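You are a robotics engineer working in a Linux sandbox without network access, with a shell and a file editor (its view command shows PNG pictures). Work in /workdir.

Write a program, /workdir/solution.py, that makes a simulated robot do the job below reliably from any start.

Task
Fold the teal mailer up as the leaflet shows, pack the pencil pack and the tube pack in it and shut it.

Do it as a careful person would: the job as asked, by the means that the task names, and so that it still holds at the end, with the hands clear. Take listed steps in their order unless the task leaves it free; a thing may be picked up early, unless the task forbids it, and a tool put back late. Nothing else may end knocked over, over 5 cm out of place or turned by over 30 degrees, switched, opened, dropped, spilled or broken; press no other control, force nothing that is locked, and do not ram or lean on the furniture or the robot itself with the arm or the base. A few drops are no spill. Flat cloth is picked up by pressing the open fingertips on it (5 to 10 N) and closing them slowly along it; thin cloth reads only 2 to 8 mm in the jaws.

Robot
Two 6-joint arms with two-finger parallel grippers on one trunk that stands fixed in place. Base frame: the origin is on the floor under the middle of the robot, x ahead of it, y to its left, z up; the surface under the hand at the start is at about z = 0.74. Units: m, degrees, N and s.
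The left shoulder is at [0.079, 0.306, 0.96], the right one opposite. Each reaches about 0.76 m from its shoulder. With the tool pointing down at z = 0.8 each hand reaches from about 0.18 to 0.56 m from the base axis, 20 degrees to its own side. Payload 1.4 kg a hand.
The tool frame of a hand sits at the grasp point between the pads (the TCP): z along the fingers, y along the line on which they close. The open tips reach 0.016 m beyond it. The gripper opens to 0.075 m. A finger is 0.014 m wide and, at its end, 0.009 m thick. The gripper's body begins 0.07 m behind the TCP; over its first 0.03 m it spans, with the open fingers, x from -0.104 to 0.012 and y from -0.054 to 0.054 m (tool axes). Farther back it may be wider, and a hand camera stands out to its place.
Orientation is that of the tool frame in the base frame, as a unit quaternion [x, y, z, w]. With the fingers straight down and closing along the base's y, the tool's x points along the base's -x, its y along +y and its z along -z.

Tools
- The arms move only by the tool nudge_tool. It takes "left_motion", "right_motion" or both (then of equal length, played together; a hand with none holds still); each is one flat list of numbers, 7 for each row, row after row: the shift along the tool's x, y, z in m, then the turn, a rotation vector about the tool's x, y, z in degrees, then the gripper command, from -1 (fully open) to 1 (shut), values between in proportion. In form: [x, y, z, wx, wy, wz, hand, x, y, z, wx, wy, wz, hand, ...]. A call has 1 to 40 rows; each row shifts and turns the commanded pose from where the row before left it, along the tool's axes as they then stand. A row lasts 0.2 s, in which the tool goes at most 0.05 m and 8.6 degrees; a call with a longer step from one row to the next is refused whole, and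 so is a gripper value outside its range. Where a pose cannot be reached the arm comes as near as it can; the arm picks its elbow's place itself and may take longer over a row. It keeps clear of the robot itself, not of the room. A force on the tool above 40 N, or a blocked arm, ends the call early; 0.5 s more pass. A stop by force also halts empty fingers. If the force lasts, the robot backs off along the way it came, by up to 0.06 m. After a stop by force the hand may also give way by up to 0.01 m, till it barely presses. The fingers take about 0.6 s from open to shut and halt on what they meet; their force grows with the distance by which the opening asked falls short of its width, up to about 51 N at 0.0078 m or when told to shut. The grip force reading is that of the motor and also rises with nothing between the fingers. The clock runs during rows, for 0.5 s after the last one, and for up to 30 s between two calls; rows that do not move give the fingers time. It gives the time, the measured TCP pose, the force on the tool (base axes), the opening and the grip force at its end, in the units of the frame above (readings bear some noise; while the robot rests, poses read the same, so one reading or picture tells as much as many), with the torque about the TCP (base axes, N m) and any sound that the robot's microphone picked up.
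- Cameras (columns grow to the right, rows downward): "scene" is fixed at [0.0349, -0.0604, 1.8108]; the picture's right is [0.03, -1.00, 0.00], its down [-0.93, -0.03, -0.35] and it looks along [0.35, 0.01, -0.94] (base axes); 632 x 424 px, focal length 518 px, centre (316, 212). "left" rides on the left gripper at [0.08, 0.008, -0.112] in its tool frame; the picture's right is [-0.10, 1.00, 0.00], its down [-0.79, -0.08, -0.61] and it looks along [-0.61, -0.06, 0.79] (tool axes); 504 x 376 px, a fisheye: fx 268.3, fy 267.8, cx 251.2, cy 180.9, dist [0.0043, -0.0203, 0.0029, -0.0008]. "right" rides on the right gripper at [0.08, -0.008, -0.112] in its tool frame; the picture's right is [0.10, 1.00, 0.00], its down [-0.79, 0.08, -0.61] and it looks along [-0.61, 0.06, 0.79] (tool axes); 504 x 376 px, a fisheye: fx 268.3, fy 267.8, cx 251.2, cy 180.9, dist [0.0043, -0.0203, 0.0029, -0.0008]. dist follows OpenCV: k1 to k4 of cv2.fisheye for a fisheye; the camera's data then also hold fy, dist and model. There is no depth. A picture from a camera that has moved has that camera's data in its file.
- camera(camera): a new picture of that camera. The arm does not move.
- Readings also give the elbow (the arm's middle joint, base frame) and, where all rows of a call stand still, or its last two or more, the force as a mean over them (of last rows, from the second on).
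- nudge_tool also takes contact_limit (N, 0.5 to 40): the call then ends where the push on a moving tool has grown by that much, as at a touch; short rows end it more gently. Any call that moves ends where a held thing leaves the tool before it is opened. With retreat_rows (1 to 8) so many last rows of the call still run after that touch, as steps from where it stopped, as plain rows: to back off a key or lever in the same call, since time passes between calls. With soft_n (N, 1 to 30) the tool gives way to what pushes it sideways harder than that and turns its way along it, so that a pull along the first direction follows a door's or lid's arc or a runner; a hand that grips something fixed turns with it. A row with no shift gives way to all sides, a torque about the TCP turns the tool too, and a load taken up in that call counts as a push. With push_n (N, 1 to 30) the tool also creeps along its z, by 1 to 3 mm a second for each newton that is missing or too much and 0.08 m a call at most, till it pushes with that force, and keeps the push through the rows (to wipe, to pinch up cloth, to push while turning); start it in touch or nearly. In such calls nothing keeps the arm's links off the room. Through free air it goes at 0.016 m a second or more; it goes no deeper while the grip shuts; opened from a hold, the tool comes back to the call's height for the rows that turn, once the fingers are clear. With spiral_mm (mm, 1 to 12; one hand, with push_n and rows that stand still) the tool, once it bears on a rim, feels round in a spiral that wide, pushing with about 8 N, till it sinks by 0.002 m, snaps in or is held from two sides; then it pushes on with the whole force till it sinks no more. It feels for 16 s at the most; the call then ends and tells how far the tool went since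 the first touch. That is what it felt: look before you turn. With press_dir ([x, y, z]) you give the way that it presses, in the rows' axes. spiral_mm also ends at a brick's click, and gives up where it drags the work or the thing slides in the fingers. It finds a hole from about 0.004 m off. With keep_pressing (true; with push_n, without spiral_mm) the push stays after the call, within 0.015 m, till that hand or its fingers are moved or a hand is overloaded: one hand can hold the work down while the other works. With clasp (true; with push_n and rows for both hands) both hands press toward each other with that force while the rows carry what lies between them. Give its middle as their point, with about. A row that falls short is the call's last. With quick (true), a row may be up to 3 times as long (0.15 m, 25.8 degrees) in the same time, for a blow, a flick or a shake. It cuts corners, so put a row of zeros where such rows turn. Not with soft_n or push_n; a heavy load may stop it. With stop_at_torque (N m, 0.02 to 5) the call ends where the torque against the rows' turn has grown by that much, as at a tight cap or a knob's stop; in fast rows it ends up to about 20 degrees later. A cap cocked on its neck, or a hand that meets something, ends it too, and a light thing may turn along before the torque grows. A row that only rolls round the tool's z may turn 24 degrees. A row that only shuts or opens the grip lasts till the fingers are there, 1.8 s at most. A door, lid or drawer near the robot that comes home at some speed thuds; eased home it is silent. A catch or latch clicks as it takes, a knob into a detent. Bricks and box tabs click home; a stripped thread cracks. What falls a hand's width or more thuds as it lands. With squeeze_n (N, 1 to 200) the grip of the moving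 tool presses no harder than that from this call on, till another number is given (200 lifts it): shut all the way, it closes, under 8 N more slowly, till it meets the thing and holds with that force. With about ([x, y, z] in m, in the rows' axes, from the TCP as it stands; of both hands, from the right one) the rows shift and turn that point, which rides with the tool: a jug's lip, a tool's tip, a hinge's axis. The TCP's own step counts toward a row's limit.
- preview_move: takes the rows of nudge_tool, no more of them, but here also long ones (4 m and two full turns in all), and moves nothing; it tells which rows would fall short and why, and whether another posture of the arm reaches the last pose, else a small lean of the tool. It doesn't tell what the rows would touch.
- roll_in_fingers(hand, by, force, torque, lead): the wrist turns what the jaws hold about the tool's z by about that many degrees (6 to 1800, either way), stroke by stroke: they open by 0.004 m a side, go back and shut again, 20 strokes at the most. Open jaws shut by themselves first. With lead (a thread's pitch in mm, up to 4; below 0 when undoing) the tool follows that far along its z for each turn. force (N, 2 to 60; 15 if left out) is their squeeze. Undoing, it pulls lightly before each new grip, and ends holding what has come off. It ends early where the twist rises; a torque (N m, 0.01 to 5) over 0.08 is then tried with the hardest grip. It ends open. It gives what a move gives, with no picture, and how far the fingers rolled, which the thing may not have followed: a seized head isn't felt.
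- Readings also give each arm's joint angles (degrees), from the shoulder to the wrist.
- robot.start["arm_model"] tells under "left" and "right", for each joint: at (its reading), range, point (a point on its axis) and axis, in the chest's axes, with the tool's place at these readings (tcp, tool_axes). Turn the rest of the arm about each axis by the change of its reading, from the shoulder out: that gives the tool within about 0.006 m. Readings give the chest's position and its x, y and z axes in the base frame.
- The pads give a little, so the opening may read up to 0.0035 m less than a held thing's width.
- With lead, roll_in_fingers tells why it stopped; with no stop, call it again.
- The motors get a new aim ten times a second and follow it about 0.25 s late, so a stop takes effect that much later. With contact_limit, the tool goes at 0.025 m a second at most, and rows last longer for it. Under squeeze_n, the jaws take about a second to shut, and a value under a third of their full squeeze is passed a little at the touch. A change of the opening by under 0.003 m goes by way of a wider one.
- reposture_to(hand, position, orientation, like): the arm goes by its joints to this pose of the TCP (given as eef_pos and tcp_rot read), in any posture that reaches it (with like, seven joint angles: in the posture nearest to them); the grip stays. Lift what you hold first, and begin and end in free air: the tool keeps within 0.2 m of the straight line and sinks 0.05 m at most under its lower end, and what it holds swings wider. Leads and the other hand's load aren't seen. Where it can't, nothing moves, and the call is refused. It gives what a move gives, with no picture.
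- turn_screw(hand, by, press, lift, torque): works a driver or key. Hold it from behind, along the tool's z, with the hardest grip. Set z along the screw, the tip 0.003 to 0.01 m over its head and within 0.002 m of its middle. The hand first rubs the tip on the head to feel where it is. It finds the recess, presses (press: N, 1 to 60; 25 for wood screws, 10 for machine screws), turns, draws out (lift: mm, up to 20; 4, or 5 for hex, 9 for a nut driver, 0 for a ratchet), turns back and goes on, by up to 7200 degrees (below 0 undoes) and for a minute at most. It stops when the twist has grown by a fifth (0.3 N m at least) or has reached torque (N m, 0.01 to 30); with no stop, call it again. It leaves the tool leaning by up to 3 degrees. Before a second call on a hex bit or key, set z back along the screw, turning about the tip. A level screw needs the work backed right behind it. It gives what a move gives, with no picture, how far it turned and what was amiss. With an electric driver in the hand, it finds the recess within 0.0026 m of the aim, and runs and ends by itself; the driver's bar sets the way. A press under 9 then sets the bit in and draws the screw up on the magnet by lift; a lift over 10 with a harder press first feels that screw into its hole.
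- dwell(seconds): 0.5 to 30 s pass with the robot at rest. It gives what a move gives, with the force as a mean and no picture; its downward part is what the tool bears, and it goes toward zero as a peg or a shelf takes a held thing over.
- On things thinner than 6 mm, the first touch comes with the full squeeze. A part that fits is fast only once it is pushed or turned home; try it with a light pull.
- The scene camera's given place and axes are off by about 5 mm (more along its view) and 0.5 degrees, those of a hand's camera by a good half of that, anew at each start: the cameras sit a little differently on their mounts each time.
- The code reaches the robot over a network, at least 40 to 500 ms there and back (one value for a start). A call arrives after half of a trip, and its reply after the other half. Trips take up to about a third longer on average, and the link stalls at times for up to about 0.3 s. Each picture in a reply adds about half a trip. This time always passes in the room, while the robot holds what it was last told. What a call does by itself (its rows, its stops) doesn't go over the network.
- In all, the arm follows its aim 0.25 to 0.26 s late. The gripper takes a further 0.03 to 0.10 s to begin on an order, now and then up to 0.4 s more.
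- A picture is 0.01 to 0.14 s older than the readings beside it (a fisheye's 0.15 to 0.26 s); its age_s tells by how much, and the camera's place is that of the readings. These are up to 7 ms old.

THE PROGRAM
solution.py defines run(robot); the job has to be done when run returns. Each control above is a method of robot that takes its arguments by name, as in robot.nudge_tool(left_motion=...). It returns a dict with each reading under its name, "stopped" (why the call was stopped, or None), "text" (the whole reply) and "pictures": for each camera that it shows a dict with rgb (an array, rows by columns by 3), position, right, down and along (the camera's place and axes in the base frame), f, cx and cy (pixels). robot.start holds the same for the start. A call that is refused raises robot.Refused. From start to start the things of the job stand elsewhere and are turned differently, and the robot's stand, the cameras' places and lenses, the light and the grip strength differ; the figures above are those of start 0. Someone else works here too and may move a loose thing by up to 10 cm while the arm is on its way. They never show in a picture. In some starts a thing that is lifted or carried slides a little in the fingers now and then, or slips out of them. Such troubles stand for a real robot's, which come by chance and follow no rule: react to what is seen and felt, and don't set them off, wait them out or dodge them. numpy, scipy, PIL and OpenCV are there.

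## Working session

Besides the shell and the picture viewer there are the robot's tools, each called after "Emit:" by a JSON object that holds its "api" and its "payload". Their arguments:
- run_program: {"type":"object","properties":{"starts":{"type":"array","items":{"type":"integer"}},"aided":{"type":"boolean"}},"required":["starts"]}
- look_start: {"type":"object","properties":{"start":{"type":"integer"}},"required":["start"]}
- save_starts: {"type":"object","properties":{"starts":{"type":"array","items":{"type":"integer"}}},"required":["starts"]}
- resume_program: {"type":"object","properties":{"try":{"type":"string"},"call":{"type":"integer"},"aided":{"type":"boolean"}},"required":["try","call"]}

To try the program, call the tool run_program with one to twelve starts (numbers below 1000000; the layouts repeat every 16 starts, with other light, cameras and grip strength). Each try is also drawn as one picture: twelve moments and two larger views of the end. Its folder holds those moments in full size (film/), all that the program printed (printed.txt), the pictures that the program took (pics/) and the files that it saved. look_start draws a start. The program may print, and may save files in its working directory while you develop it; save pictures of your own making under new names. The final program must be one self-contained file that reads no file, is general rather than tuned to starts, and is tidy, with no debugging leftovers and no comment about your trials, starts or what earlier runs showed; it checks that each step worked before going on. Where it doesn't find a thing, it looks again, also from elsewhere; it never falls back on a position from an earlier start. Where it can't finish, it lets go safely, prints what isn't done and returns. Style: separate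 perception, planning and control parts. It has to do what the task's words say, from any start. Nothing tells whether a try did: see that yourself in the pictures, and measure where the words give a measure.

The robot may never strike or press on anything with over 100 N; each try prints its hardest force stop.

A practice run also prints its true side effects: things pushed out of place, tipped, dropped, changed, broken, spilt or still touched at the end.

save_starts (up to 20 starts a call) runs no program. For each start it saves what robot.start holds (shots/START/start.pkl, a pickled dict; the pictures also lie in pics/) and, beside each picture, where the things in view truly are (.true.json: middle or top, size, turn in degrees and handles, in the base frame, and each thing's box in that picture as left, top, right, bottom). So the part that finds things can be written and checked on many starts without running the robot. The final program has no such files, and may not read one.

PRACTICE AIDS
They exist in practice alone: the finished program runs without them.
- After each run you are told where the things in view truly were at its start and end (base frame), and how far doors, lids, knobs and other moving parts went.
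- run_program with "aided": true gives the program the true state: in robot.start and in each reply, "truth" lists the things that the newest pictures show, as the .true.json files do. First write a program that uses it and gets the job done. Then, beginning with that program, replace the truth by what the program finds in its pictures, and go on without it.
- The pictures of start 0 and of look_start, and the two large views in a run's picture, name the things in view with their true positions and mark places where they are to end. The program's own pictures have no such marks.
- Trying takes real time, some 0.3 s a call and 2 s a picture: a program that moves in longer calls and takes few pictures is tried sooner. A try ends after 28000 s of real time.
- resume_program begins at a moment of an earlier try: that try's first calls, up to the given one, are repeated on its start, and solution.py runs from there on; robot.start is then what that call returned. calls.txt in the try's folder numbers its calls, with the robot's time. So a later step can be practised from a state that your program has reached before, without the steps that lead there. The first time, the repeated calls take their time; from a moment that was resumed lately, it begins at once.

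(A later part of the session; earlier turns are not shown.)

Emit:
{"api": "run_program", "payload": {"starts": [2,3,4,5,6,8,10,13,0,14], "aided": true}}

```text
start 2: the program ran to its end; ended at 947 s after 341 calls; force stops 0; side effects: none; picture: runs/081_start2/film.png
truly, at the start (base frame, m): teal mailer middle [0.414, -0.002, 0.741], turned 67.0 degrees; pencil pack middle [0.414, 0.299, 0.748], turned 69.0 degrees; teal mailer inside top [0.411, -0.001, 0.743], turned 67.0 degrees; tube pack middle [0.459, -0.219, 0.748], turned 69.0 degrees; teal mailer right lid wing middle [0.304, 0.149, 0.741], turned to 0.0 degrees (shut 90.0, open 0.0); teal mailer right back ear middle [0.383, 0.127, 0.741], turned to 0.0 degrees (shut 90.0, open 0.0); teal mailer right wall top middle [0.472, 0.136, 0.741], turned to -0.0 degrees (shut 90.0, open 0.0); teal mailer right inner wall middle [0.484, 0.165, 0.741], turned to -0.0 degrees (shut 90.0, open 0.0); teal mailer right outer wall middle [0.459, 0.106, 0.741], turned to -0.0 degrees (shut 90.0, open 0.0); teal mailer lid middle [0.267, 0.059, 0.741], turned to -0.0 degrees (shut 90.0, open 0.0); teal mailer back wall middle [0.34, 0.028, 0.741], turned to -0.0 degrees (shut 90.0, open 0.0); teal mailer tuck flap middle [0.198, 0.087, 0.741], turned to -0.0 degrees (shut 90.0, open 0.0); teal mailer right front ear middle [0.529, 0.066, 0.741], turned to -0.0 degrees (shut 90.0, open 0.0); teal mailer left lid wing middle [0.229, -0.032, 0.741], turned to 0.0 degrees (shut 90.0, open 0.0); teal mailer front wall middle [0.489, -0.033, 0.741], turned to 0.0 degrees (shut 90.0, open 0.0); teal mailer left back ear middle [0.3, -0.071, 0.741], turned to 0.0 degrees (shut 90.0, open 0.0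)
truly, at the end (base frame, m): teal mailer middle [0.395, 0.025, 0.741], turned -92.0 degrees; pencil pack middle [0.396, 0.022, 0.751], turned -92.0 degrees; teal mailer inside top [0.399, 0.025, 0.743], turned -92.0 degrees; tube pack middle [0.395, 0.02, 0.768], turned 87.0 degrees; teal mailer left wall top middle [0.399, 0.11, 0.8], turned to 88.6 degrees (shut 90.0, open 0.0); teal mailer left outer wall middle [0.399, 0.113, 0.771], turned to 89.5 degrees (shut 90.0, open 0.0); teal mailer left inner wall middle [0.398, 0.106, 0.772], turned to 90.7 degrees (shut 90.0, open 0.0); teal mailer left lid wing middle [0.398, 0.097, 0.779], turned to 103.3 degrees (shut 90.0, open 0.0); teal mailer right wall top middle [0.392, -0.06, 0.8], turned to 87.1 degrees (shut 90.0, open 0.0); teal mailer right outer wall middle [0.392, -0.064, 0.771], turned to 89.5 degrees (shut 90.0, open 0.0); teal mailer right inner wall middle [0.393, -0.057, 0.772], turned to 92.2 degrees (shut 90.0, open 0.0); teal mailer lid middle [0.396, 0.025, 0.799], turned to 89.1 degrees (shut 90.0, open 0.0); teal mailer tuck flap middle [0.347, 0.026, 0.773], turned to 90.5 degrees (shut 90.0, open 0.0); teal mailer front wall middle [0.344, 0.027, 0.77], turned to 89.1 degrees (shut 90.0, open 0.0)
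truly, parts that move: teal mailer right lid wing turns from 90 (shut) to 0 (open) degrees: 0 at the start, -0.4 to 172 on the way, 95.7 at the end; teal mailer right back ear turns from 90 (shut) to 0 (open) degrees: 0 at the start, -78.8 to 171.3 on the way, 89.5 at the end; teal mailer right wall top turns from 90 (shut) to 0 (open) degrees: -0 at the start, -0 to 98 on the way, 87.1 at the end; teal mailer right inner wall turns from 90 (shut) to 0 (open) degrees: -0 at the start, -0 to 110.4 on the way, 92.2 at the end; teal mailer right outer wall turns from 90 (shut) to 0 (open) degrees: -0 at the start, -0 to 90.5 on the way, 89.5 at the end; teal mailer lid turns from 90 (shut) to 0 (open) degrees: -0 at the start, -80 to 89.2 on the way, 89.1 at the end; teal mailer back wall turns from 90 (shut) to 0 (open) degrees: -0 at the start, -0 to 163.4 on the way, 91.2 at the end; teal mailer tuck flap turns from 90 (shut) to 0 (open) degrees: -0 at the start, -0.2 to 117.8 on the way, 90.5 at the end
call 10 take:27<set_aside [414 -2 67]  pen[459 280 748 72 0] tub[459 -219 748 69 0]
Setback while trying to stand the front wall: the pencil pack is not in the jaws
call 35 set_aside:5<park [414 -2 67]  pen[494 412 748 -45 0] tub[454 -218 748 69 0]
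Setback while trying to stand the front wall: stopped in row 2 (right hand): the held thing left the tool; the commanded pose is now the measured one
call 52 set_aside:5<park [414 -2 67]  pen[494 412 748 -45 0] tub[428 -317 748 24 0]
Setback while trying to stand the front wall: stopped in row 12 (right hand): the held thing left the tool; the commanded pose is now the measured one
END 0@0 1@4 2@114 3@160 4@218 5@263 6@274 7@286 n 341 t947 wall2089 [395 25 -92] back=91* be+=90 be-=90 front=89* fe+=89 fe-=89 in+=92 in-=91 lid=89* out+=90 out-=90 top+=87 top-=89 tuck=90* wing+=96 wing-=103 pen[3 1 11 -0 0]in tub[5 0 28 -1 0]in

start 3: the program ran to its end; ended at 837 s after 307 calls; force stops 1, the hardest at 40 N; side effects: none; picture: runs/081_start3/film.png
truly, at the start (base frame, m): teal mailer middle [0.352, -0.003, 0.741], turned -92.0 degrees; pencil pack middle [0.392, 0.351, 0.748], turned 69.0 degrees; teal mailer inside top [0.356, -0.003, 0.743], turned -92.0 degrees; tube pack middle [0.495, -0.21, 0.748], turned 126.0 degrees; teal mailer left inner wall middle [0.357, 0.178, 0.741], turned to -0.0 degrees (shut 90.0, open 0.0); teal mailer left wall top middle [0.357, 0.147, 0.741], turned to -0.0 degrees (shut 90.0, open 0.0); teal mailer left outer wall middle [0.356, 0.114, 0.741], turned to -0.0 degrees (shut 90.0, open 0.0); teal mailer left back ear middle [0.434, 0.102, 0.741], turned to 0.0 degrees (shut 90.0, open 0.0); teal mailer left front ear middle [0.276, 0.106, 0.741], turned to -0.0 degrees (shut 90.0, open 0.0); teal mailer left lid wing middle [0.515, 0.09, 0.741], turned to 0.0 degrees (shut 90.0, open 0.0); teal mailer back wall middle [0.433, -0.006, 0.741], turned to -0.0 degrees (shut 90.0, open 0.0);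 teal mailer front wall middle [0.272, -0.001, 0.741], turned to 0.0 degrees (shut 90.0, open 0.0); teal mailer lid middle [0.511, -0.008, 0.741], turned to -0.0 degrees (shut 90.0, open 0.0); teal mailer right inner wall middle [0.347, -0.184, 0.741], turned to -0.0 degrees (shut 90.0, open 0.0); teal mailer tuck flap middle [0.587, -0.01, 0.741], turned to -0.0 degrees (shut 90.0, open 0.0); teal mailer right back ear middle [0.428, -0.113, 0.741], turned to 0.0 degrees (shut 90.0, open 0.0)
truly, at the end (base frame, m): teal mailer middle [0.397, 0.027, 0.741], turned -88.0 degrees; pencil pack middle [0.395, 0.026, 0.751], turned -87.0 degrees; teal mailer inside top [0.401, 0.027, 0.743], turned -88.0 degrees; tube pack middle [0.397, 0.016, 0.768], turned -87.0 degrees; teal mailer left wall top middle [0.393, 0.112, 0.8], turned to 87.3 degrees (shut 90.0, open 0.0); teal mailer left outer wall middle [0.393, 0.115, 0.771], turned to 89.5 degrees (shut 90.0, open 0.0); teal mailer left inner wall middle [0.394, 0.108, 0.772], turned to 92.0 degrees (shut 90.0, open 0.0); teal mailer left lid wing middle [0.395, 0.099, 0.777], turned to 103.3 degrees (shut 90.0, open 0.0); teal mailer right wall top middle [0.4, -0.058, 0.799], turned to 93.6 degrees (shut 90.0, open 0.0); teal mailer right outer wall middle [0.4, -0.062, 0.771], turned to 89.5 degrees (shut 90.0, open 0.0); teal mailer right inner wall middle [0.4, -0.054, 0.771], turned to 85.7 degrees (shut 90.0, open 0.0); teal mailer lid middle [0.397, 0.027, 0.797], turned to 91.1 degrees (shut 90.0, open 0.0); teal mailer front wall middle [0.345, 0.025, 0.77], turned to 89.1 degrees (shut 90.0, open 0.0); teal mailer tuck flap middle [0.348, 0.025, 0.77], turned to 88.5 degrees (shut 90.0, open 0.0); teal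 mailer back wall middle [0.447, 0.029, 0.771], turned to 91.3 degrees (shut 90.0, open 0.0)
truly, parts that move: teal mailer left inner wall turns from 90 (shut) to 0 (open) degrees: -0 at the start, -0 to 110.3 on the way, 92 at the end; teal mailer left wall top turns from 90 (shut) to 0 (open) degrees: -0 at the start, -0.1 to 99 on the way, 87.3 at the end; teal mailer left outer wall turns from 90 (shut) to 0 (open) degrees: -0 at the start, -0 to 90.5 on the way, 89.5 at the end; teal mailer left back ear turns from 90 (shut) to 0 (open) degrees: 0 at the start, -78.8 to 172 on the way, 89.5 at the end; teal mailer left front ear turns from 90 (shut) to 0 (open) degrees: -0 at the start, -6.5 to 171.1 on the way, 89.4 at the end; teal mailer left lid wing turns from 90 (shut) to 0 (open) degrees: 0 at the start, 0 to 172 on the way, 103.3 at the end; teal mailer back wall turns from 90 (shut) to 0 (open) degrees: -0 at the start, -0.1 to 163.4 on the way, 91.3 at the end; teal mailer front wall turns from 90 (shut) to 0 (open) degrees: 0 at the start, -0.4 to 141.1 on the way, 89.1 at the end
END 0@0 1@4 2@77 3@125 4@183 5@228 6@240 7@252 n 307 t837 wall1943 [397 27 -88] back=91* be+=90* be-=90 front=89* fe+=89 fe-=89 in+=86 in-=92 lid=91 out+=90 out-=90 top+=94 top-=87 tuck=88* wing+=96 wing-=103 pen[1 -2 11 1 0]in tub[11 -0 28 1 0]in

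start 4: the program ran to its end; ended at 942 s after 325 calls; force stops 0; side effects: none; picture: runs/081_start4/film.png
truly, at the start (base frame, m): teal mailer middle [0.532, -0.037, 0.741], turned 60.0 degrees; pencil pack middle [0.551, 0.3, 0.748], turned 153.0 degrees; teal mailer inside top [0.528, -0.036, 0.743], turned 60.0 degrees; tube pack middle [0.566, -0.289, 0.748], turned 9.0 degrees; teal mailer tuck flap middle [0.328, 0.079, 0.741], turned to -0.0 degrees (shut 90.0, open 0.0); teal mailer lid middle [0.393, 0.042, 0.741], turned to -0.0 degrees (shut 90.0, open 0.0); teal mailer right lid wing middle [0.442, 0.127, 0.741], turned to 0.0 degrees (shut 90.0, open 0.0); teal mailer left lid wing middle [0.344, -0.043, 0.741], turned to 0.0 degrees (shut 90.0, open 0.0); teal mailer back wall middle [0.462, 0.003, 0.741], turned to -0.0 degrees (shut 90.0, open 0.0); teal mailer right back ear middle [0.516, 0.095, 0.741], turned to 0.0 degrees (shut 90.0, open 0.0); teal mailer left back ear middle [0.41, -0.091, 0.741], turned to 0.0 degrees (shut 90.0, open 0.0); teal mailer right outer wall middle [0.59, 0.064, 0.741], turned to -0.0 degrees (shut 90.0, open 0.0); teal mailer right wall top middle [0.606, 0.093, 0.741], turned to -0.0 degrees (shut 90.0, open 0.0); teal mailer left outer wall middle [0.473, -0.139, 0.741], turned to -0.0 degrees (shut 90.0, open 0.0); teal mailer right inner wall middle [0.622, 0.12, 0.741], turned to -0.0 degrees (shut 90.0, open 0.0); teal mailer left wall top middle [0.457, -0.167, 0.741], turned to -0.0 degrees (shut 90.0, open 0.0)
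truly, at the end (base frame, m): teal mailer middle [0.394, 0.047, 0.741], turned -82.0 degrees; pencil pack middle [0.395, 0.047, 0.751], turned 98.0 degrees; teal mailer inside top [0.398, 0.047, 0.743], turned -82.0 degrees; tube pack middle [0.394, 0.037, 0.768], turned 99.0 degrees; teal mailer left wall top middle [0.381, 0.131, 0.8], turned to 90.0 degrees (shut 90.0, open 0.0); teal mailer left outer wall middle [0.381, 0.134, 0.771], turned to 89.5 degrees (shut 90.0, open 0.0); teal mailer left inner wall middle [0.382, 0.127, 0.771], turned to 89.3 degrees (shut 90.0, open 0.0); teal mailer left lid wing middle [0.384, 0.118, 0.777], turned to 103.3 degrees (shut 90.0, open 0.0); teal mailer lid middle [0.394, 0.047, 0.798], turned to 90.7 degrees (shut 90.0, open 0.0); teal mailer right wall top middle [0.406, -0.038, 0.8], turned to 81.5 degrees (shut 90.0, open 0.0); teal mailer tuck flap middle [0.345, 0.04, 0.77], turned to 88.9 degrees (shut 90.0, open 0.0); teal mailer front wall middle [0.342, 0.039, 0.77], turned to 89.1 degrees (shut 90.0, open 0.0); teal mailer right outer wall middle [0.407, -0.041, 0.771], turned to 89.6 degrees (shut 90.0, open 0.0); teal mailer right inner wall middle [0.405, -0.034, 0.772], turned to 97.7 degrees (shut 90.0, open 0.0); teal mailer back wall middle [0.444, 0.054, 0.771], turned to 91.3 degrees (shut 90.0, open 0.0)
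truly, parts that move: teal mailer tuck flap turns from 90 (shut) to 0 (open) degrees: -0 at the start, -0.4 to 123.6 on the way, 88.9 at the end; teal mailer lid turns from 90 (shut) to 0 (open) degrees: -0 at the start, -82.9 to 90.7 on the way, 90.7 at the end; teal mailer right lid wing turns from 90 (shut) to 0 (open) degrees: 0 at the start, -0.2 to 172 on the way, 96.6 at the end; teal mailer left lid wing turns from 90 (shut) to 0 (open) degrees: 0 at the start, 0 to 172 on the way, 103.3 at the end; teal mailer back wall turns from 90 (shut) to 0 (open) degrees: -0 at the start, -0.1 to 163.6 on the way, 91.3 at the end; teal mailer right back ear turns from 90 (shut) to 0 (open) degrees: 0 at the start, -78.8 to 170.8 on the way, 89.5 at the end; teal mailer left back ear turns from 90 (shut) to 0 (open) degrees: 0 at the start, -78.8 to 172 on the way, 89.5 at the end; teal mailer right outer wall turns from 90 (shut) to 0 (open) degrees: -0 at the start, -0 to 90.5 on the way, 89.6 at the end
call 28 bend:2<release [477 -72 61] lid=4 tuck=55 pen[551 300 748 153 0] tub[566 -289 748 9 0]
Setback while trying to stand the front wall: the left hand fell short: row 1 (row 1: the arm would meet the robot's body; short by 0.01 m and 1.0 degrees)
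END 0@0 1@8 2@120 3@144 4@202 5@247 6@258 7@270 n 325 t942 wall2144 [394 47 -82] back=91* be+=90* be-=90 front=89 fe+=89 fe-=89* in+=98 in-=89 lid=91 out+=90 out-=90 top+=82 top-=90 tuck=89 wing+=97* wing-=103 pen[0 1 11 -0 0]in tub[10 -1 28 1 0]in

start 5: the program ran to its end; ended at 750 s after 293 calls; force stops 0; side effects: none; picture: runs/081_start5/film.png
truly, at the start (base frame, m): teal mailer middle [0.521, -0.236, 0.742], turned 157.0 degrees; pencil pack middle [0.375, 0.171, 0.748], turned 87.0 degrees; teal mailer inside top [0.519, -0.239, 0.743], turned 157.0 degrees; tube pack middle [0.605, -0.475, 0.748], turned 69.0 degrees; teal mailer right inner wall middle [0.354, -0.164, 0.742], turned to 0.0 degrees (shut 90.0, open 0.0); teal mailer right wall top middle [0.383, -0.177, 0.742], turned to 0.0 degrees (shut 90.0, open 0.0); teal mailer right front ear middle [0.453, -0.121, 0.742], turned to -0.0 degrees (shut 90.0, open 0.0); teal mailer right outer wall middle [0.413, -0.19, 0.742], turned to -0.0 degrees (shut 90.0, open 0.0); teal mailer tuck flap middle [0.428, -0.451, 0.742], turned to 0.0 degrees (shut 90.0, open 0.0); teal mailer right back ear middle [0.391, -0.266, 0.742], turned to -0.0 degrees (shut 90.0, open 0.0); teal mailer right lid wing middle [0.368, -0.344, 0.742], turned to -0.0 degrees (shut 90.0, open 0.0); teal mailer front wall middle [0.552, -0.162, 0.742], turned to 0.0 degrees (shut 90.0, open 0.0); teal mailer lid middle [0.458, -0.382, 0.742], turned to -0.1 degrees (shut 90.0, open 0.0); teal mailer back wall middle [0.489, -0.31, 0.742], turned to -0.0 degrees (shut 90.0, open 0.0); teal mailer left lid wing middle [0.548, -0.421, 0.742], turned to -0.0 degrees (shut 90.0, open 0.0)
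truly, at the end (base frame, m): teal mailer middle [0.388, 0.033, 0.741], turned -85.0 degrees; pencil pack middle [0.388, 0.027, 0.751], turned 94.0 degrees; teal mailer inside top [0.392, 0.033, 0.743], turned -85.0 degrees; tube pack middle [0.387, 0.029, 0.768], turned 94.0 degrees; teal mailer left wall top middle [0.381, 0.118, 0.8], turned to 87.7 degrees (shut 90.0, open 0.0); teal mailer left outer wall middle [0.381, 0.121, 0.771], turned to 89.5 degrees (shut 90.0, open 0.0); teal mailer left inner wall middle [0.381, 0.114, 0.772], turned to 91.5 degrees (shut 90.0, open 0.0); teal mailer left lid wing middle [0.383, 0.105, 0.777], turned to 103.3 degrees (shut 90.0, open 0.0); teal mailer right wall top middle [0.395, -0.052, 0.799], turned to 93.5 degrees (shut 90.0, open 0.0); teal mailer right outer wall middle [0.395, -0.056, 0.771], turned to 89.5 degrees (shut 90.0, open 0.0); teal mailer lid middle [0.388, 0.033, 0.797], turned to 91.2 degrees (shut 90.0, open 0.0); teal mailer right inner wall middle [0.395, -0.049, 0.771], turned to 85.7 degrees (shut 90.0, open 0.0); teal mailer front wall middle [0.336, 0.028, 0.77], turned to 89.1 degrees (shut 90.0, open 0.0); teal mailer tuck flap middle [0.339, 0.029, 0.77], turned to 88.3 degrees (shut 90.0, open 0.0); teal mailer back wall middle [0.439, 0.037, 0.771], turned to 91.3 degrees (shut 90.0, open 0.0)
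truly, parts that move: teal mailer right inner wall turns from 90 (shut) to 0 (open) degrees: 0 at the start, -0.1 to 102.2 on the way, 85.7 at the end; teal mailer right wall top turns from 90 (shut) to 0 (open) degrees: 0 at the start, -0.2 to 99.4 on the way, 93.5 at the end; teal mailer right front ear turns from 90 (shut) to 0 (open) degrees: -0 at the start, -10.5 to 172 on the way, 89.4 at the end; teal mailer right outer wall turns from 90 (shut) to 0 (open) degrees: -0 at the start, -0.6 to 90.5 on the way, 89.5 at the end; teal mailer tuck flap turns from 90 (shut) to 0 (open) degrees: 0 at the start, -0.2 to 119.6 on the way, 88.3 at the end; teal mailer right back ear turns from 90 (shut) to 0 (open) degrees: -0 at the start, -78.8 to 168.1 on the way, 89.5 at the end; teal mailer right lid wing turns from 90 (shut) to 0 (open) degrees: -0 at the start, -0.2 to 172 on the way, 95.8 at the end; teal mailer front wall turns from 90 (shut) to 0 (open) degrees: 0 at the start, 0 to 143.4 on the way, 89.1 at the end
END 0@0 1@4 2@66 3@102 4@160 5@205 6@217 7@238 n 293 t750 wall1744 [388 33 -85] back=91* be+=90* be-=90 front=89 fe+=89 fe-=89 in+=86 in-=92 lid=91 out+=90 out-=90 top+=94 top-=88 tuck=88* wing+=96* wing-=103 pen[6 -1 11 -1 0]in tub[4 -1 28 -1 0]in

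start 6: the program ran to its end; ended at 776 s after 293 calls; force stops 0; side effects: none; picture: runs/081_start6/film.png
truly, at the start (base frame, m): teal mailer middle [0.419, -0.023, 0.742], turned -88.0 degrees; pencil pack middle [0.596, 0.212, 0.748], turned -102.0 degrees; teal mailer inside top [0.423, -0.023, 0.743], turned -88.0 degrees; tube pack middle [0.58, -0.294, 0.748], turned -120.0 degrees; teal mailer left inner wall middle [0.414, 0.158, 0.742], turned to 0.0 degrees (shut 90.0, open 0.0); teal mailer right inner wall middle [0.424, -0.204, 0.742], turned to 0.0 degrees (shut 90.0, open 0.0); teal mailer left wall top middle [0.415, 0.127, 0.742], turned to 0.0 degrees (shut 90.0, open 0.0); teal mailer right wall top middle [0.423, -0.173, 0.742], turned to 0.0 degrees (shut 90.0, open 0.0)
truly, at the end (base frame, m): teal mailer middle [0.393, 0.027, 0.741], turned -91.0 degrees; pencil pack middle [0.392, 0.023, 0.751], turned -90.0 degrees; teal mailer inside top [0.397, 0.027, 0.743], turned -91.0 degrees; tube pack middle [0.392, 0.018, 0.768], turned -91.0 degrees; teal mailer left wall top middle [0.395, 0.112, 0.8], turned to 81.7 degrees (shut 90.0, open 0.0); teal mailer left outer wall middle [0.395, 0.115, 0.771], turned to 89.6 degrees (shut 90.0, open 0.0); teal mailer left inner wall middle [0.395, 0.108, 0.772], turned to 97.5 degrees (shut 90.0, open 0.0); teal mailer left lid wing middle [0.396, 0.099, 0.777], turned to 103.3 degrees (shut 90.0, open 0.0); teal mailer right wall top middle [0.391, -0.058, 0.8], turned to 90.4 degrees (shut 90.0, open 0.0); teal mailer right outer wall middle [0.391, -0.062, 0.771], turned to 89.5 degrees (shut 90.0, open 0.0); teal mailer right inner wall middle [0.391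, -0.054, 0.771], turned to 88.9 degrees (shut 90.0, open 0.0); teal mailer lid middle [0.393, 0.027, 0.797], turned to 91.3 degrees (shut 90.0, open 0.0); teal mailer right lid wing middle [0.392, -0.048, 0.776], turned to 95.5 degrees (shut 90.0, open 0.0); teal mailer front wall middle [0.341, 0.028, 0.77], turned to 89.1 degrees (shut 90.0, open 0.0); teal mailer tuck flap middle [0.344, 0.028, 0.769], turned to 88.2 degrees (shut 90.0, open 0.0); teal mailer back wall middle [0.444, 0.026, 0.771], turned to 91.3 degrees (shut 90.0, open 0.0)
truly, parts that move: teal mailer left inner wall turns from 90 (shut) to 0 (open) degrees: 0 at the start, -0.1 to 102.8 on the way, 97.5 at the end; teal mailer right inner wall turns from 90 (shut) to 0 (open) degrees: 0 at the start, 0 to 110.6 on the way, 88.9 at the end; teal mailer left wall top turns from 90 (shut) to 0 (open) degrees: 0 at the start, -0.1 to 99 on the way, 81.7 at the end; teal mailer right wall top turns from 90 (shut) to 0 (open) degrees: 0 at the start, -0.1 to 98.7 on the way, 90.4 at the end; teal mailer right front ear turns from 90 (shut) to 0 (open) degrees: -0 at the start, -10.9 to 172 on the way, 89.4 at the end; teal mailer right outer wall turns from 90 (shut) to 0 (open) degrees: -0 at the start, -0 to 90.4 on the way, 89.5 at the end; teal mailer left front ear turns from 90 (shut) to 0 (open) degrees: -0 at the start, -10.9 to 171 on the way, 89.4 at the end; teal mailer left outer wall turns from 90 (shut) to 0 (open) degrees: -0 at the start, -0 to 90.5 on the way, 89.6 at the end
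END 0@0 1@4 2@67 3@113 4@169 5@214 6@226 7@238 n 293 t776 wall1859 [393 27 -91] back=91* be+=90* be-=90 front=89* fe+=89 fe-=89 in+=89 in-=98 lid=91 out+=90 out-=90 top+=90 top-=82 tuck=88* wing+=96 wing-=103 pen[4 -1 11 1 0]in tub[9 -1 28 -0 0]in

start 8: the program ran to its end; ended at 157 s after 37 calls; force stops 0; side effects: none; picture: runs/081_start8/film.png
truly, at the start (base frame, m): teal mailer middle [0.302, -0.113, 0.741], turned -81.0 degrees; pencil pack middle [0.283, 0.226, 0.748], turned -61.0 degrees; teal mailer inside top [0.306, -0.112, 0.743], turned -81.0 degrees; tube pack middle [0.562, -0.282, 0.748], turned -2.0 degrees; teal mailer left wall top middle [0.278, 0.035, 0.741], turned to -0.0 degrees (shut 90.0, open 0.0); teal mailer left inner wall middle [0.273, 0.066, 0.741], turned to -0.0 degrees (shut 90.0, open 0.0); teal mailer left outer wall middle [0.284, 0.003, 0.741], turned to -0.0 degrees (shut 90.0, open 0.0); teal mailer left front ear middle [0.207, -0.019, 0.741], turned to -0.0 degrees (shut 90.0, open 0.0); teal mailer left back ear middle [0.363, 0.006, 0.741], turned to 0.0 degrees (shut 90.0, open 0.0); teal mailer left lid wing middle [0.444, 0.009, 0.741], turned to 0.0 degrees (shut 90.0, open 0.0); teal mailer front wall middle [0.223, -0.126, 0.741], turned to 0.0 degrees (shut 90.0, open 0.0); teal mailer back wall middle [0.382, -0.1, 0.741], turned to -0.0 degrees (shut 90.0, open 0.0); teal mailer lid middle [0.46, -0.088, 0.741], turned to -0.0 degrees (shut 90.0, open 0.0); teal mailer right inner wall middle [0.331, -0.292, 0.741], turned to -0.0 degrees (shut 90.0, open 0.0); teal mailer right outer wall middle [0.321, -0.229, 0.741], turned to -0.0 degrees (shut 90.0, open 0.0); teal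 mailer right front ear middle [0.241, -0.231, 0.741], turned to -0.0 degrees (shut 90.0, open 0.0)
truly, at the end (base frame, m): teal mailer middle [0.302, -0.113, 0.741], turned -81.0 degrees; pencil pack middle [0.283, 0.226, 0.748], turned -61.0 degrees; teal mailer inside top [0.306, -0.112, 0.743], turned -81.0 degrees; tube pack middle [0.562, -0.282, 0.748], turned -2.0 degrees; teal mailer right inner wall middle [0.331, -0.292, 0.741], turned to -0.0 degrees (shut 90.0, open 0.0); teal mailer right wall top middle [0.326, -0.261, 0.741], turned to -0.0 degrees (shut 90.0, open 0.0); teal mailer right outer wall middle [0.321, -0.229, 0.741], turned to -0.0 degrees (shut 90.0, open 0.0); teal mailer right front ear middle [0.241, -0.231, 0.741], turned to -0.0 degrees (shut 90.0, open 0.0); teal mailer left inner wall middle [0.273, 0.066, 0.741], turned to -0.0 degrees (shut 90.0, open 0.0); teal mailer right back ear middle [0.397, -0.206, 0.741], turned to 0.0 degrees (shut 90.0, open 0.0); teal mailer left wall top middle [0.278, 0.035, 0.741], turned to -0.0 degrees (shut 90.0, open 0.0); teal mailer left outer wall middle [0.284, 0.003, 0.741], turned to -0.0 degrees (shut 90.0, open 0.0); teal mailer left back ear middle [0.363, 0.006, 0.741], turned to 0.0 degrees (shut 90.0, open 0.0); teal mailer right lid wing middle [0.475, -0.184, 0.741], turned to 0.0 degrees (shut 90.0, open 0.0); teal mailer front wall middle [0.223, -0.126, 0.741], turned to 0.0 degrees (shut 90.0, open 0.0); teal mailer left lid wing middle [0.444, 0.009, 0.741], turned to 0.0 degrees (shut 90.0, open 0.0)
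truly, parts that move: teal mailer left wall top turns from 90 (shut) to 0 (open) degrees: -0 at the start, -0 to -0 on the way, -0 at the end; teal mailer left inner wall turns from 90 (shut) to 0 (open) degrees: -0 at the start, -0 to -0 on the way, -0 at the end; teal mailer left outer wall turns from 90 (shut) to 0 (open) degrees: -0 at the start, -0 to -0 on the way, -0 at the end; teal mailer left front ear turns from 90 (shut) to 0 (open) degrees: -0 at the start, -0 to -0 on the way, -0 at the end; teal mailer left back ear turns from 90 (shut) to 0 (open) degrees: 0 at the start, 0 to 0 on the way, 0 at the end; teal mailer left lid wing turns from 90 (shut) to 0 (open) degrees: 0 at the start, 0 to 0 on the way, 0 at the end; teal mailer front wall turns from 90 (shut) to 0 (open) degrees: 0 at the start, 0 to 0 on the way, 0 at the end; teal mailer back wall turns from 90 (shut) to 0 (open) degrees: -0 at the start, -0 to -0 on the way, -0 at the end
call 5 route:3<route [302 -113 -81]  pen[283 226 748 -61 0] tub[562 -282 748 -2 0]
Setback while trying to find the things: the left hand cannot reach [0.768 0.617 0.88 ]
call 13 route:3<route [302 -113 -81]  pen[283 226 748 -61 0] tub[562 -282 748 -2 0]
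Setback while trying to find the things: the left hand cannot reach [0.754 0.615 0.88 ]
call 21 route:3<route [302 -113 -81]  pen[283 226 748 -61 0] tub[562 -282 748 -2 0]
Setback while trying to find the things: the left hand cannot reach [0.755 0.617 0.88 ]
call 29 route:3<route [302 -113 -81]  pen[283 226 748 -61 0] tub[562 -282 748 -2 0]
Setback while trying to find the things: the left hand cannot reach [0.706 0.614 0.88 ]
call 37 route:3<route [302 -113 -81]  pen[283 226 748 -61 0] tub[562 -282 748 -2 0]
SETBACK the left hand cannot reach [0.706 0.614 0.88 ]
END 0@0 n 37 t157 wall483 [302 -113 -81]  pen[283 226 748 -61 0] tub[562 -282 748 -2 0]

start 10: the program ran to its end; ended at 869 s after 326 calls; force stops 1, the hardest at 40 N; side effects: none; picture: runs/081_start10/film.png
truly, at the start (base frame, m): teal mailer middle [0.434, 0.147, 0.742], turned -73.0 degrees; pencil pack middle [0.55, 0.419, 0.748], turned 118.0 degrees; teal mailer inside top [0.438, 0.148, 0.743], turned -73.0 degrees; tube pack middle [0.585, -0.052, 0.748], turned -85.0 degrees; teal mailer left inner wall middle [0.383, 0.32, 0.742], turned to 0.0 degrees (shut 90.0, open 0.0); teal mailer left wall top middle [0.392, 0.29, 0.742], turned to 0.0 degrees (shut 90.0, open 0.0); teal mailer left front ear middle [0.328, 0.227, 0.742], turned to -0.0 degrees (shut 90.0, open 0.0); teal mailer left outer wall middle [0.401, 0.259, 0.742], turned to -0.0 degrees (shut 90.0, open 0.0); teal mailer left back ear middle [0.48, 0.272, 0.741], turned to 0.0 degrees (shut 90.0, open 0.0)
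truly, at the end (base frame, m): teal mailer middle [0.415, 0.024, 0.741], turned -91.0 degrees; pencil pack middle [0.415, 0.025, 0.751], turned 88.0 degrees; teal mailer inside top [0.419, 0.024, 0.743], turned -91.0 degrees; tube pack middle [0.415, 0.018, 0.768], turned -91.0 degrees; teal mailer left wall top middle [0.417, 0.109, 0.8], turned to 87.8 degrees (shut 90.0, open 0.0); teal mailer left outer wall middle [0.417, 0.112, 0.771], turned to 89.5 degrees (shut 90.0, open 0.0); teal mailer left inner wall middle [0.417, 0.105, 0.772], turned to 91.5 degrees (shut 90.0, open 0.0); teal mailer left lid wing middle [0.417, 0.096, 0.778], turned to 103.3 degrees (shut 90.0, open 0.0); teal mailer right wall top middle [0.413, -0.062, 0.8], turned to 89.5 degrees (shut 90.0, open 0.0); teal mailer right outer wall middle [0.413, -0.065, 0.771], turned to 89.5 degrees (shut 90.0, open 0.0); teal mailer right inner wall middle [0.413, -0.058, 0.771], turned to 89.8 degrees (shut 90.0, open 0.0); teal mailer lid middle [0.415, 0.024, 0.799], turned to 89.7 degrees (shut 90.0, open 0.0); teal mailer tuck flap middle [0.366, 0.025, 0.772], turned to 89.9 degrees (shut 90.0, open 0.0); teal mailer front wall middle [0.363, 0.025, 0.77], turned to 89.1 degrees (shut 90.0, open 0.0)
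truly, parts that move: teal mailer left inner wall turns from 90 (shut) to 0 (open) degrees: 0 at the start, -0.1 to 110.5 on the way, 91.5 at the end; teal mailer left wall top turns from 90 (shut) to 0 (open) degrees: 0 at the start, -0.1 to 98.2 on the way, 87.8 at the end; teal mailer left front ear turns from 90 (shut) to 0 (open) degrees: -0 at the start, -9.8 to 170.9 on the way, 89.4 at the end; teal mailer left outer wall turns from 90 (shut) to 0 (open) degrees: -0 at the start, -0 to 90.5 on the way, 89.5 at the end; teal mailer left back ear turns from 90 (shut) to 0 (open) degrees: 0 at the start, -70.1 to 171.1 on the way, 89.4 at the end; teal mailer front wall turns from 90 (shut) to 0 (open) degrees: -0 at the start, -0 to 142.4 on the way, 89.1 at the end; teal mailer back wall turns from 90 (shut) to 0 (open) degrees: 0 at the start, -0.2 to 161.6 on the way, 91.3 at the end; teal mailer left lid wing turns from 90 (shut) to 0 (open) degrees: -0 at the start, -0 to 172 on the way, 103.3 at the end
call 236 take:20<stow [379 -9 -94] back=86* be+=89 be-=89 front=90* fe+=89 fe-=89 in+=90 in-=91 lid=-40* out+=90 out-=90 top+=90 top-=88 tuck=13* pen[538 352 748 111 0] tub[400 -360 748 -180 0]
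Setback while trying to put the pencil pack in: stopped in row 1 (left hand): the force on the tool passed its limit at 40 N (the readings are from after the stop); the commanded pose is now the measured one
END 0@0 1@7 2@71 3@127 4@187 5@232 6@259 7@271 n 326 t869 wall1989 [415 24 -91] back=91* be+=89* be-=89 front=89* fe+=89 fe-=89 in+=90 in-=92 lid=90 out+=90 out-=90 top+=90 top-=88 tuck=90* wing+=96 wing-=103 pen[-1 -0 11 -1 0]in tub[6 0 28 -0 0]in

start 13: the program ran to its end; ended at 890 s after 355 calls; force stops 2, the hardest at 40 N; side effects: none; picture: runs/081_start13/film.png
truly, at the start (base frame, m): teal mailer middle [0.47, -0.169, 0.741], turned 135.0 degrees; pencil pack middle [0.485, 0.175, 0.748], turned -83.0 degrees; teal mailer inside top [0.467, -0.172, 0.743], turned 135.0 degrees; tube pack middle [0.61, -0.422, 0.748], turned -37.0 degrees; teal mailer tuck flap middle [0.304, -0.335, 0.741], turned to -0.0 degrees (shut 90.0, open 0.0); teal mailer left lid wing middle [0.426, -0.351, 0.741], turned to 0.0 degrees (shut 90.0, open 0.0); teal mailer lid middle [0.357, -0.282, 0.741], turned to -0.0 degrees (shut 90.0, open 0.0); teal mailer left back ear middle [0.49, -0.301, 0.741], turned to 0.0 degrees (shut 90.0, open 0.0); teal mailer right lid wing middle [0.287, -0.213, 0.741], turned to 0.0 degrees (shut 90.0, open 0.0)
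truly, at the end (base frame, m): teal mailer middle [0.392, 0.04, 0.741], turned -80.0 degrees; pencil pack middle [0.393, 0.035, 0.751], turned -80.0 degrees; teal mailer inside top [0.396, 0.041, 0.743], turned -80.0 degrees; tube pack middle [0.389, 0.029, 0.768], turned 100.0 degrees; teal mailer left wall top middle [0.378, 0.124, 0.8], turned to 87.3 degrees (shut 90.0, open 0.0); teal mailer left outer wall middle [0.377, 0.127, 0.771], turned to 89.5 degrees (shut 90.0, open 0.0); teal mailer left inner wall middle [0.378, 0.12, 0.772], turned to 91.9 degrees (shut 90.0, open 0.0); teal mailer left lid wing middle [0.381, 0.111, 0.777], turned to 103.3 degrees (shut 90.0, open 0.0); teal mailer right wall top middle [0.407, -0.044, 0.8], turned to 89.3 degrees (shut 90.0, open 0.0); teal mailer lid middle [0.392, 0.04, 0.797], turned to 91.1 degrees (shut 90.0, open 0.0); teal mailer right inner wall middle [0.406, -0.04, 0.771], turned to 90.0 degrees (shut 90.0, open 0.0); teal mailer front wall middle [0.341, 0.031, 0.77], turned to 89.1 degrees (shut 90.0, open 0.0); teal mailer tuck flap middle [0.344, 0.032, 0.77], turned to 88.5 degrees (shut 90.0, open 0.0); teal mailer back wall middle [0.442, 0.049, 0.771], turned to 91.3 degrees (shut 90.0, open 0.0)
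truly, parts that move: teal mailer tuck flap turns from 90 (shut) to 0 (open) degrees: -0 at the start, -0.2 to 121.8 on the way, 88.5 at the end; teal mailer left lid wing turns from 90 (shut) to 0 (open) degrees: 0 at the start, 0 to 172 on the way, 103.3 at the end; teal mailer lid turns from 90 (shut) to 0 (open) degrees: -0 at the start, -79.1 to 91.4 on the way, 91.1 at the end; teal mailer left back ear turns from 90 (shut) to 0 (open) degrees: 0 at the start, -78.8 to 172 on the way, 89.5 at the end; teal mailer right lid wing turns from 90 (shut) to 0 (open) degrees: 0 at the start, -0.1 to 172 on the way, 95.6 at the end; teal mailer back wall turns from 90 (shut) to 0 (open) degrees: -0 at the start, -0.4 to 163.4 on the way, 91.3 at the end; teal mailer right back ear turns from 90 (shut) to 0 (open) degrees: 0 at the start, -78.8 to 170.7 on the way, 89.5 at the end; teal mailer right outer wall turns from 90 (shut) to 0 (open) degrees: -0 at the start, -0.2 to 90.5 on the way, 89.5 at the end
call 9 take:20<set_aside [470 -169 135]  pen[485 175 748 -83 0] tub[610 -422 748 -37 0]
Setback while trying to stand the front wall: stopped in row 1 (left hand): the force on the tool passed its limit at 40 N (the readings are from after the stop); the commanded pose is now the measured one
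call 87 route:3<route [500 -155 136] front=39 pen[419 356 748 -1 0] tub[610 -422 748 -37 0]
Setback while trying to stand the front wall: the right hand cannot reach [ 0.535 -0.064  0.827]
call 279 take:20<stow [370 9 -88] back=87* be+=89 be-=89 front=91* fe+=89* fe-=89 in+=90 in-=92 lid=-41* out+=90 out-=90 top+=90 top-=88 tuck=10* pen[5 1 11 -0 0]in tub[610 -422 748 -37 0]
Setback while trying to put the tube pack in: stopped in row 1 (right hand): the force on the tool passed its limit at 40 N (the readings are from after the stop); the commanded pose is now the measured one
END 0@0 1@4 2@123 3@159 4@217 5@262 6@274 7@300 n 355 t890 wall2027 [392 40 -80] back=91* be+=90* be-=90 front=89 fe+=89 fe-=89 in+=90 in-=92 lid=91 out+=90 out-=90 top+=89 top-=87 tuck=88* wing+=96* wing-=103 pen[5 0 11 -0 0]in tub[10 -5 28 -0 0]in

start 0: the program ran to its end; ended at 1034 s after 362 calls; force stops 0; side effects: none; picture: runs/081_start0/film.png
truly, at the start (base frame, m): teal mailer middle [0.343, -0.154, 0.741], turned -101.0 degrees; pencil pack middle [0.491, 0.234, 0.748], turned 89.0 degrees; teal mailer inside top [0.347, -0.155, 0.743], turned -101.0 degrees; tube pack middle [0.56, -0.453, 0.748], turned -72.0 degrees; teal mailer right inner wall middle [0.307, -0.332, 0.741], turned to -0.0 degrees (shut 90.0, open 0.0); teal mailer right wall top middle [0.313, -0.301, 0.741], turned to -0.0 degrees (shut 90.0, open 0.0); teal mailer right outer wall middle [0.32, -0.269, 0.741], turned to -0.0 degrees (shut 90.0, open 0.0); teal mailer right front ear middle [0.244, -0.244, 0.741], turned to -0.0 degrees (shut 90.0, open 0.0); teal mailer right back ear middle [0.399, -0.275, 0.741], turned to 0.0 degrees (shut 90.0, open 0.0); teal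 mailer left inner wall middle [0.379, 0.024, 0.741], turned to -0.0 degrees (shut 90.0, open 0.0); teal mailer right lid wing middle [0.48, -0.282, 0.741], turned to 0.0 degrees (shut 90.0, open 0.0)
truly, at the end (base frame, m): teal mailer middle [0.399, 0.045, 0.741], turned -76.0 degrees; teal mailer left wall top middle [0.378, 0.127, 0.8], turned to 89.2 degrees (shut 90.0, open 0.0); teal mailer left outer wall middle [0.377, 0.13, 0.771], turned to 89.5 degrees (shut 90.0, open 0.0); teal mailer left inner wall middle [0.379, 0.123, 0.771], turned to 90.1 degrees (shut 90.0, open 0.0); teal mailer left lid wing middle [0.382, 0.115, 0.777], turned to 103.3 degrees (shut 90.0, open 0.0); teal mailer lid middle [0.399, 0.045, 0.798], turned to 90.8 degrees (shut 90.0, open 0.0); teal mailer right wall top middle [0.419, -0.038, 0.8], turned to 87.4 degrees (shut 90.0, open 0.0); teal mailer right outer wall middle [0.42, -0.041, 0.771], turned to 89.5 degrees (shut 90.0, open 0.0); teal mailer tuck flap middle [0.351, 0.033, 0.77], turned to 88.8 degrees (shut 90.0, open 0.0); teal mailer front wall middle [0.348, 0.032, 0.77], turned to 89.1 degrees (shut 90.0, open 0.0); teal mailer right inner wall middle [0.418, -0.034, 0.772], turned to 91.9 degrees (shut 90.0, open 0.0); teal mailer back wall middle [0.448, 0.057, 0.771], turned to 91.3 degrees (shut 90.0, open 0.0)
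truly, parts that move: teal mailer right inner wall turns from 90 (shut) to 0 (open) degrees: -0 at the start, -0 to 108 on the way, 91.9 at the end; teal mailer right wall top turns from 90 (shut) to 0 (open) degrees: -0 at the start, -0.1 to 98.6 on the way, 87.4 at the end; teal mailer right outer wall turns from 90 (shut) to 0 (open) degrees: -0 at the start, -0 to 90.5 on the way, 89.5 at the end; teal mailer right front ear turns from 90 (shut) to 0 (open) degrees: -0 at the start, -10.7 to 168.8 on the way, 89.4 at the end; teal mailer right back ear turns from 90 (shut) to 0 (open) degrees: 0 at the start, -78.8 to 171.1 on the way, 89.5 at the end; teal mailer left inner wall turns from 90 (shut) to 0 (open) degrees: -0 at the start, -0 to 108.6 on the way, 90.1 at the end; teal mailer right lid wing turns from 90 (shut) to 0 (open) degrees: 0 at the start, -0.4 to 172 on the way, 96.1 at the end; teal mailer front wall turns from 90 (shut) to 0 (open) degrees: 0 at the start, 0 to 143.2 on the way, 89.1 at the end
call 7 route:3<route [343 -154 -101]  pen[491 234 748 89 0] tub[560 -453 748 -72 0]
Setback while trying to find the things: the left hand cannot reach [0.771 0.616 0.88 ]
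call 76 tip_up:23<pinch [294 -145 -102] tuck=34 pen[415 364 748 180 0] tub[560 -453 748 -72 0]
Setback while trying to stand the front wall: stopped in row 5 (right hand): the arm was blocked (hand on something outside); the commanded pose is now the measured one
call 341 choose:9<is_shut [399 45 -82] back=91 be+=90 be-=90* front=89 fe+=89 fe-=89 in+=92 in-=90* lid=91 out+=90 out-=90* top+=87 top-=89 tuck=89 wing+=96* wing-=103 pen[0 1 11 -1 0]in tub[13 0 28 -1 0]in
Setback while trying to shut the lid: the right hand's camera does not find the mailer
END 0@0 1@18 2@145 3@169 4@227 5@272 6@284 7@296 n 362 t1034 wall2354 [399 45 -76] back=91* be+=90* be-=90 front=89 fe+=89 fe-=89 in+=92 in-=90 lid=91 out+=90 out-=90 top+=87 top-=89 tuck=89 wing+=96* wing-=103 pen[1 1 11 -0 0]in tub[13 -1 28 -7 0]in

start 14: the program ran to its end; ended at 882 s after 322 calls; force stops 0; side effects: none; picture: runs/081_start14/film.png
truly, at the start (base frame, m): teal mailer middle [0.467, -0.059, 0.741], turned 139.0 degrees; pencil pack middle [0.339, 0.201, 0.748], turned -173.0 degrees; teal mailer inside top [0.464, -0.063, 0.743], turned 139.0 degrees; tube pack middle [0.526, -0.356, 0.748], turned 163.0 degrees; teal mailer right inner wall middle [0.329, 0.058, 0.741], turned to -0.0 degrees (shut 90.0, open 0.0); teal mailer right wall top middle [0.353, 0.038, 0.741], turned to -0.0 degrees (shut 90.0, open 0.0); teal mailer right outer wall middle [0.377, 0.017, 0.741], turned to -0.0 degrees (shut 90.0, open 0.0); teal mailer right back ear middle [0.334, -0.05, 0.741], turned to 0.0 degrees (shut 90.0, open 0.0); teal mailer right lid wing middle [0.288, -0.117, 0.741], turned to 0.0 degrees (shut 90.0, open 0.0); teal mailer right front ear middle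 [0.436, 0.07, 0.741], turned to -0.0 degrees (shut 90.0, open 0.0); teal mailer back wall middle [0.414, -0.121, 0.741], turned to -0.0 degrees (shut 90.0, open 0.0); teal mailer lid middle [0.363, -0.181, 0.741], turned to -0.0 degrees (shut 90.0, open 0.0); teal mailer front wall middle [0.519, 0.001, 0.741], turned to 0.0 degrees (shut 90.0, open 0.0); teal mailer tuck flap middle [0.314, -0.238, 0.741], turned to -0.0 degrees (shut 90.0, open 0.0); teal mailer left back ear middle [0.497, -0.189, 0.741], turned to 0.0 degrees (shut 90.0, open 0.0); teal mailer left lid wing middle [0.437, -0.245, 0.741], turned to 0.0 degrees (shut 90.0, open 0.0)
truly, at the end (base frame, m): teal mailer middle [0.393, 0.048, 0.741], turned -76.0 degrees; pencil pack middle [0.394, 0.043, 0.751], turned 103.0 degrees; teal mailer inside top [0.397, 0.049, 0.743], turned -76.0 degrees; tube pack middle [0.394, 0.041, 0.768], turned -78.0 degrees; teal mailer left wall top middle [0.373, 0.131, 0.799], turned to 92.6 degrees (shut 90.0, open 0.0); teal mailer left outer wall middle [0.372, 0.134, 0.771], turned to 89.5 degrees (shut 90.0, open 0.0); teal mailer left inner wall middle [0.374, 0.127, 0.771], turned to 86.7 degrees (shut 90.0, open 0.0); teal mailer left lid wing middle [0.377, 0.118, 0.777], turned to 103.3 degrees (shut 90.0, open 0.0); teal mailer lid middle [0.393, 0.048, 0.797], turned to 91.2 degrees (shut 90.0, open 0.0); teal mailer right wall top middle [0.413, -0.035, 0.8], turned to 82.2 degrees (shut 90.0, open 0.0); teal mailer right outer wall middle [0.414, -0.038, 0.771], turned to 89.6 degrees (shut 90.0, open 0.0); teal mailer front wall middle [0.343, 0.036, 0.77], turned to 89.1 degrees (shut 90.0, open 0.0); teal mailer tuck flap middle [0.346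, 0.037, 0.77], turned to 88.4 degrees (shut 90.0, open 0.0); teal mailer right inner wall middle [0.412, -0.031, 0.772], turned to 97.1 degrees (shut 90.0, open 0.0); teal mailer back wall middle [0.443, 0.06, 0.771], turned to 91.3 degrees (shut 90.0, open 0.0)
truly, parts that move: teal mailer right inner wall turns from 90 (shut) to 0 (open) degrees: -0 at the start, -0 to 103 on the way, 97.1 at the end; teal mailer right wall top turns from 90 (shut) to 0 (open) degrees: -0 at the start, -0 to 98.7 on the way, 82.2 at the end; teal mailer right outer wall turns from 90 (shut) to 0 (open) degrees: -0 at the start, -0 to 90.5 on the way, 89.6 at the end; teal mailer right back ear turns from 90 (shut) to 0 (open) degrees: 0 at the start, -78.8 to 172 on the way, 89.5 at the end; teal mailer right lid wing turns from 90 (shut) to 0 (open) degrees: 0 at the start, 0 to 172 on the way, 94.7 at the end; teal mailer right front ear turns from 90 (shut) to 0 (open) degrees: -0 at the start, -12.1 to 171 on the way, 89.4 at the end; teal mailer back wall turns from 90 (shut) to 0 (open) degrees: -0 at the start, -0.2 to 163.4 on the way, 91.3 at the end; teal mailer lid turns from 90 (shut) to 0 (open) degrees: -0 at the start, -80.2 to 91.4 on the way, 91.2 at the end
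call 13 take:27<set_aside [467 -59 139]  pen[305 245 748 -173 0] tub[526 -356 748 163 0]
Setback while trying to stand the front wall: the pencil pack is not in the jaws
END 0@0 1@7 2@116 3@140 4@198 5@243 6@255 7@267 n 322 t882 wall2073 [393 48 -76] back=91* be+=90* be-=90 front=89 fe+=89 fe-=89 in+=97* in-=87 lid=91 out+=90 out-=90 top+=82 top-=93 tuck=88 wing+=95* wing-=103 pen[5 -0 11 -1 0]in tub[7 -1 28 -2 0]in
```

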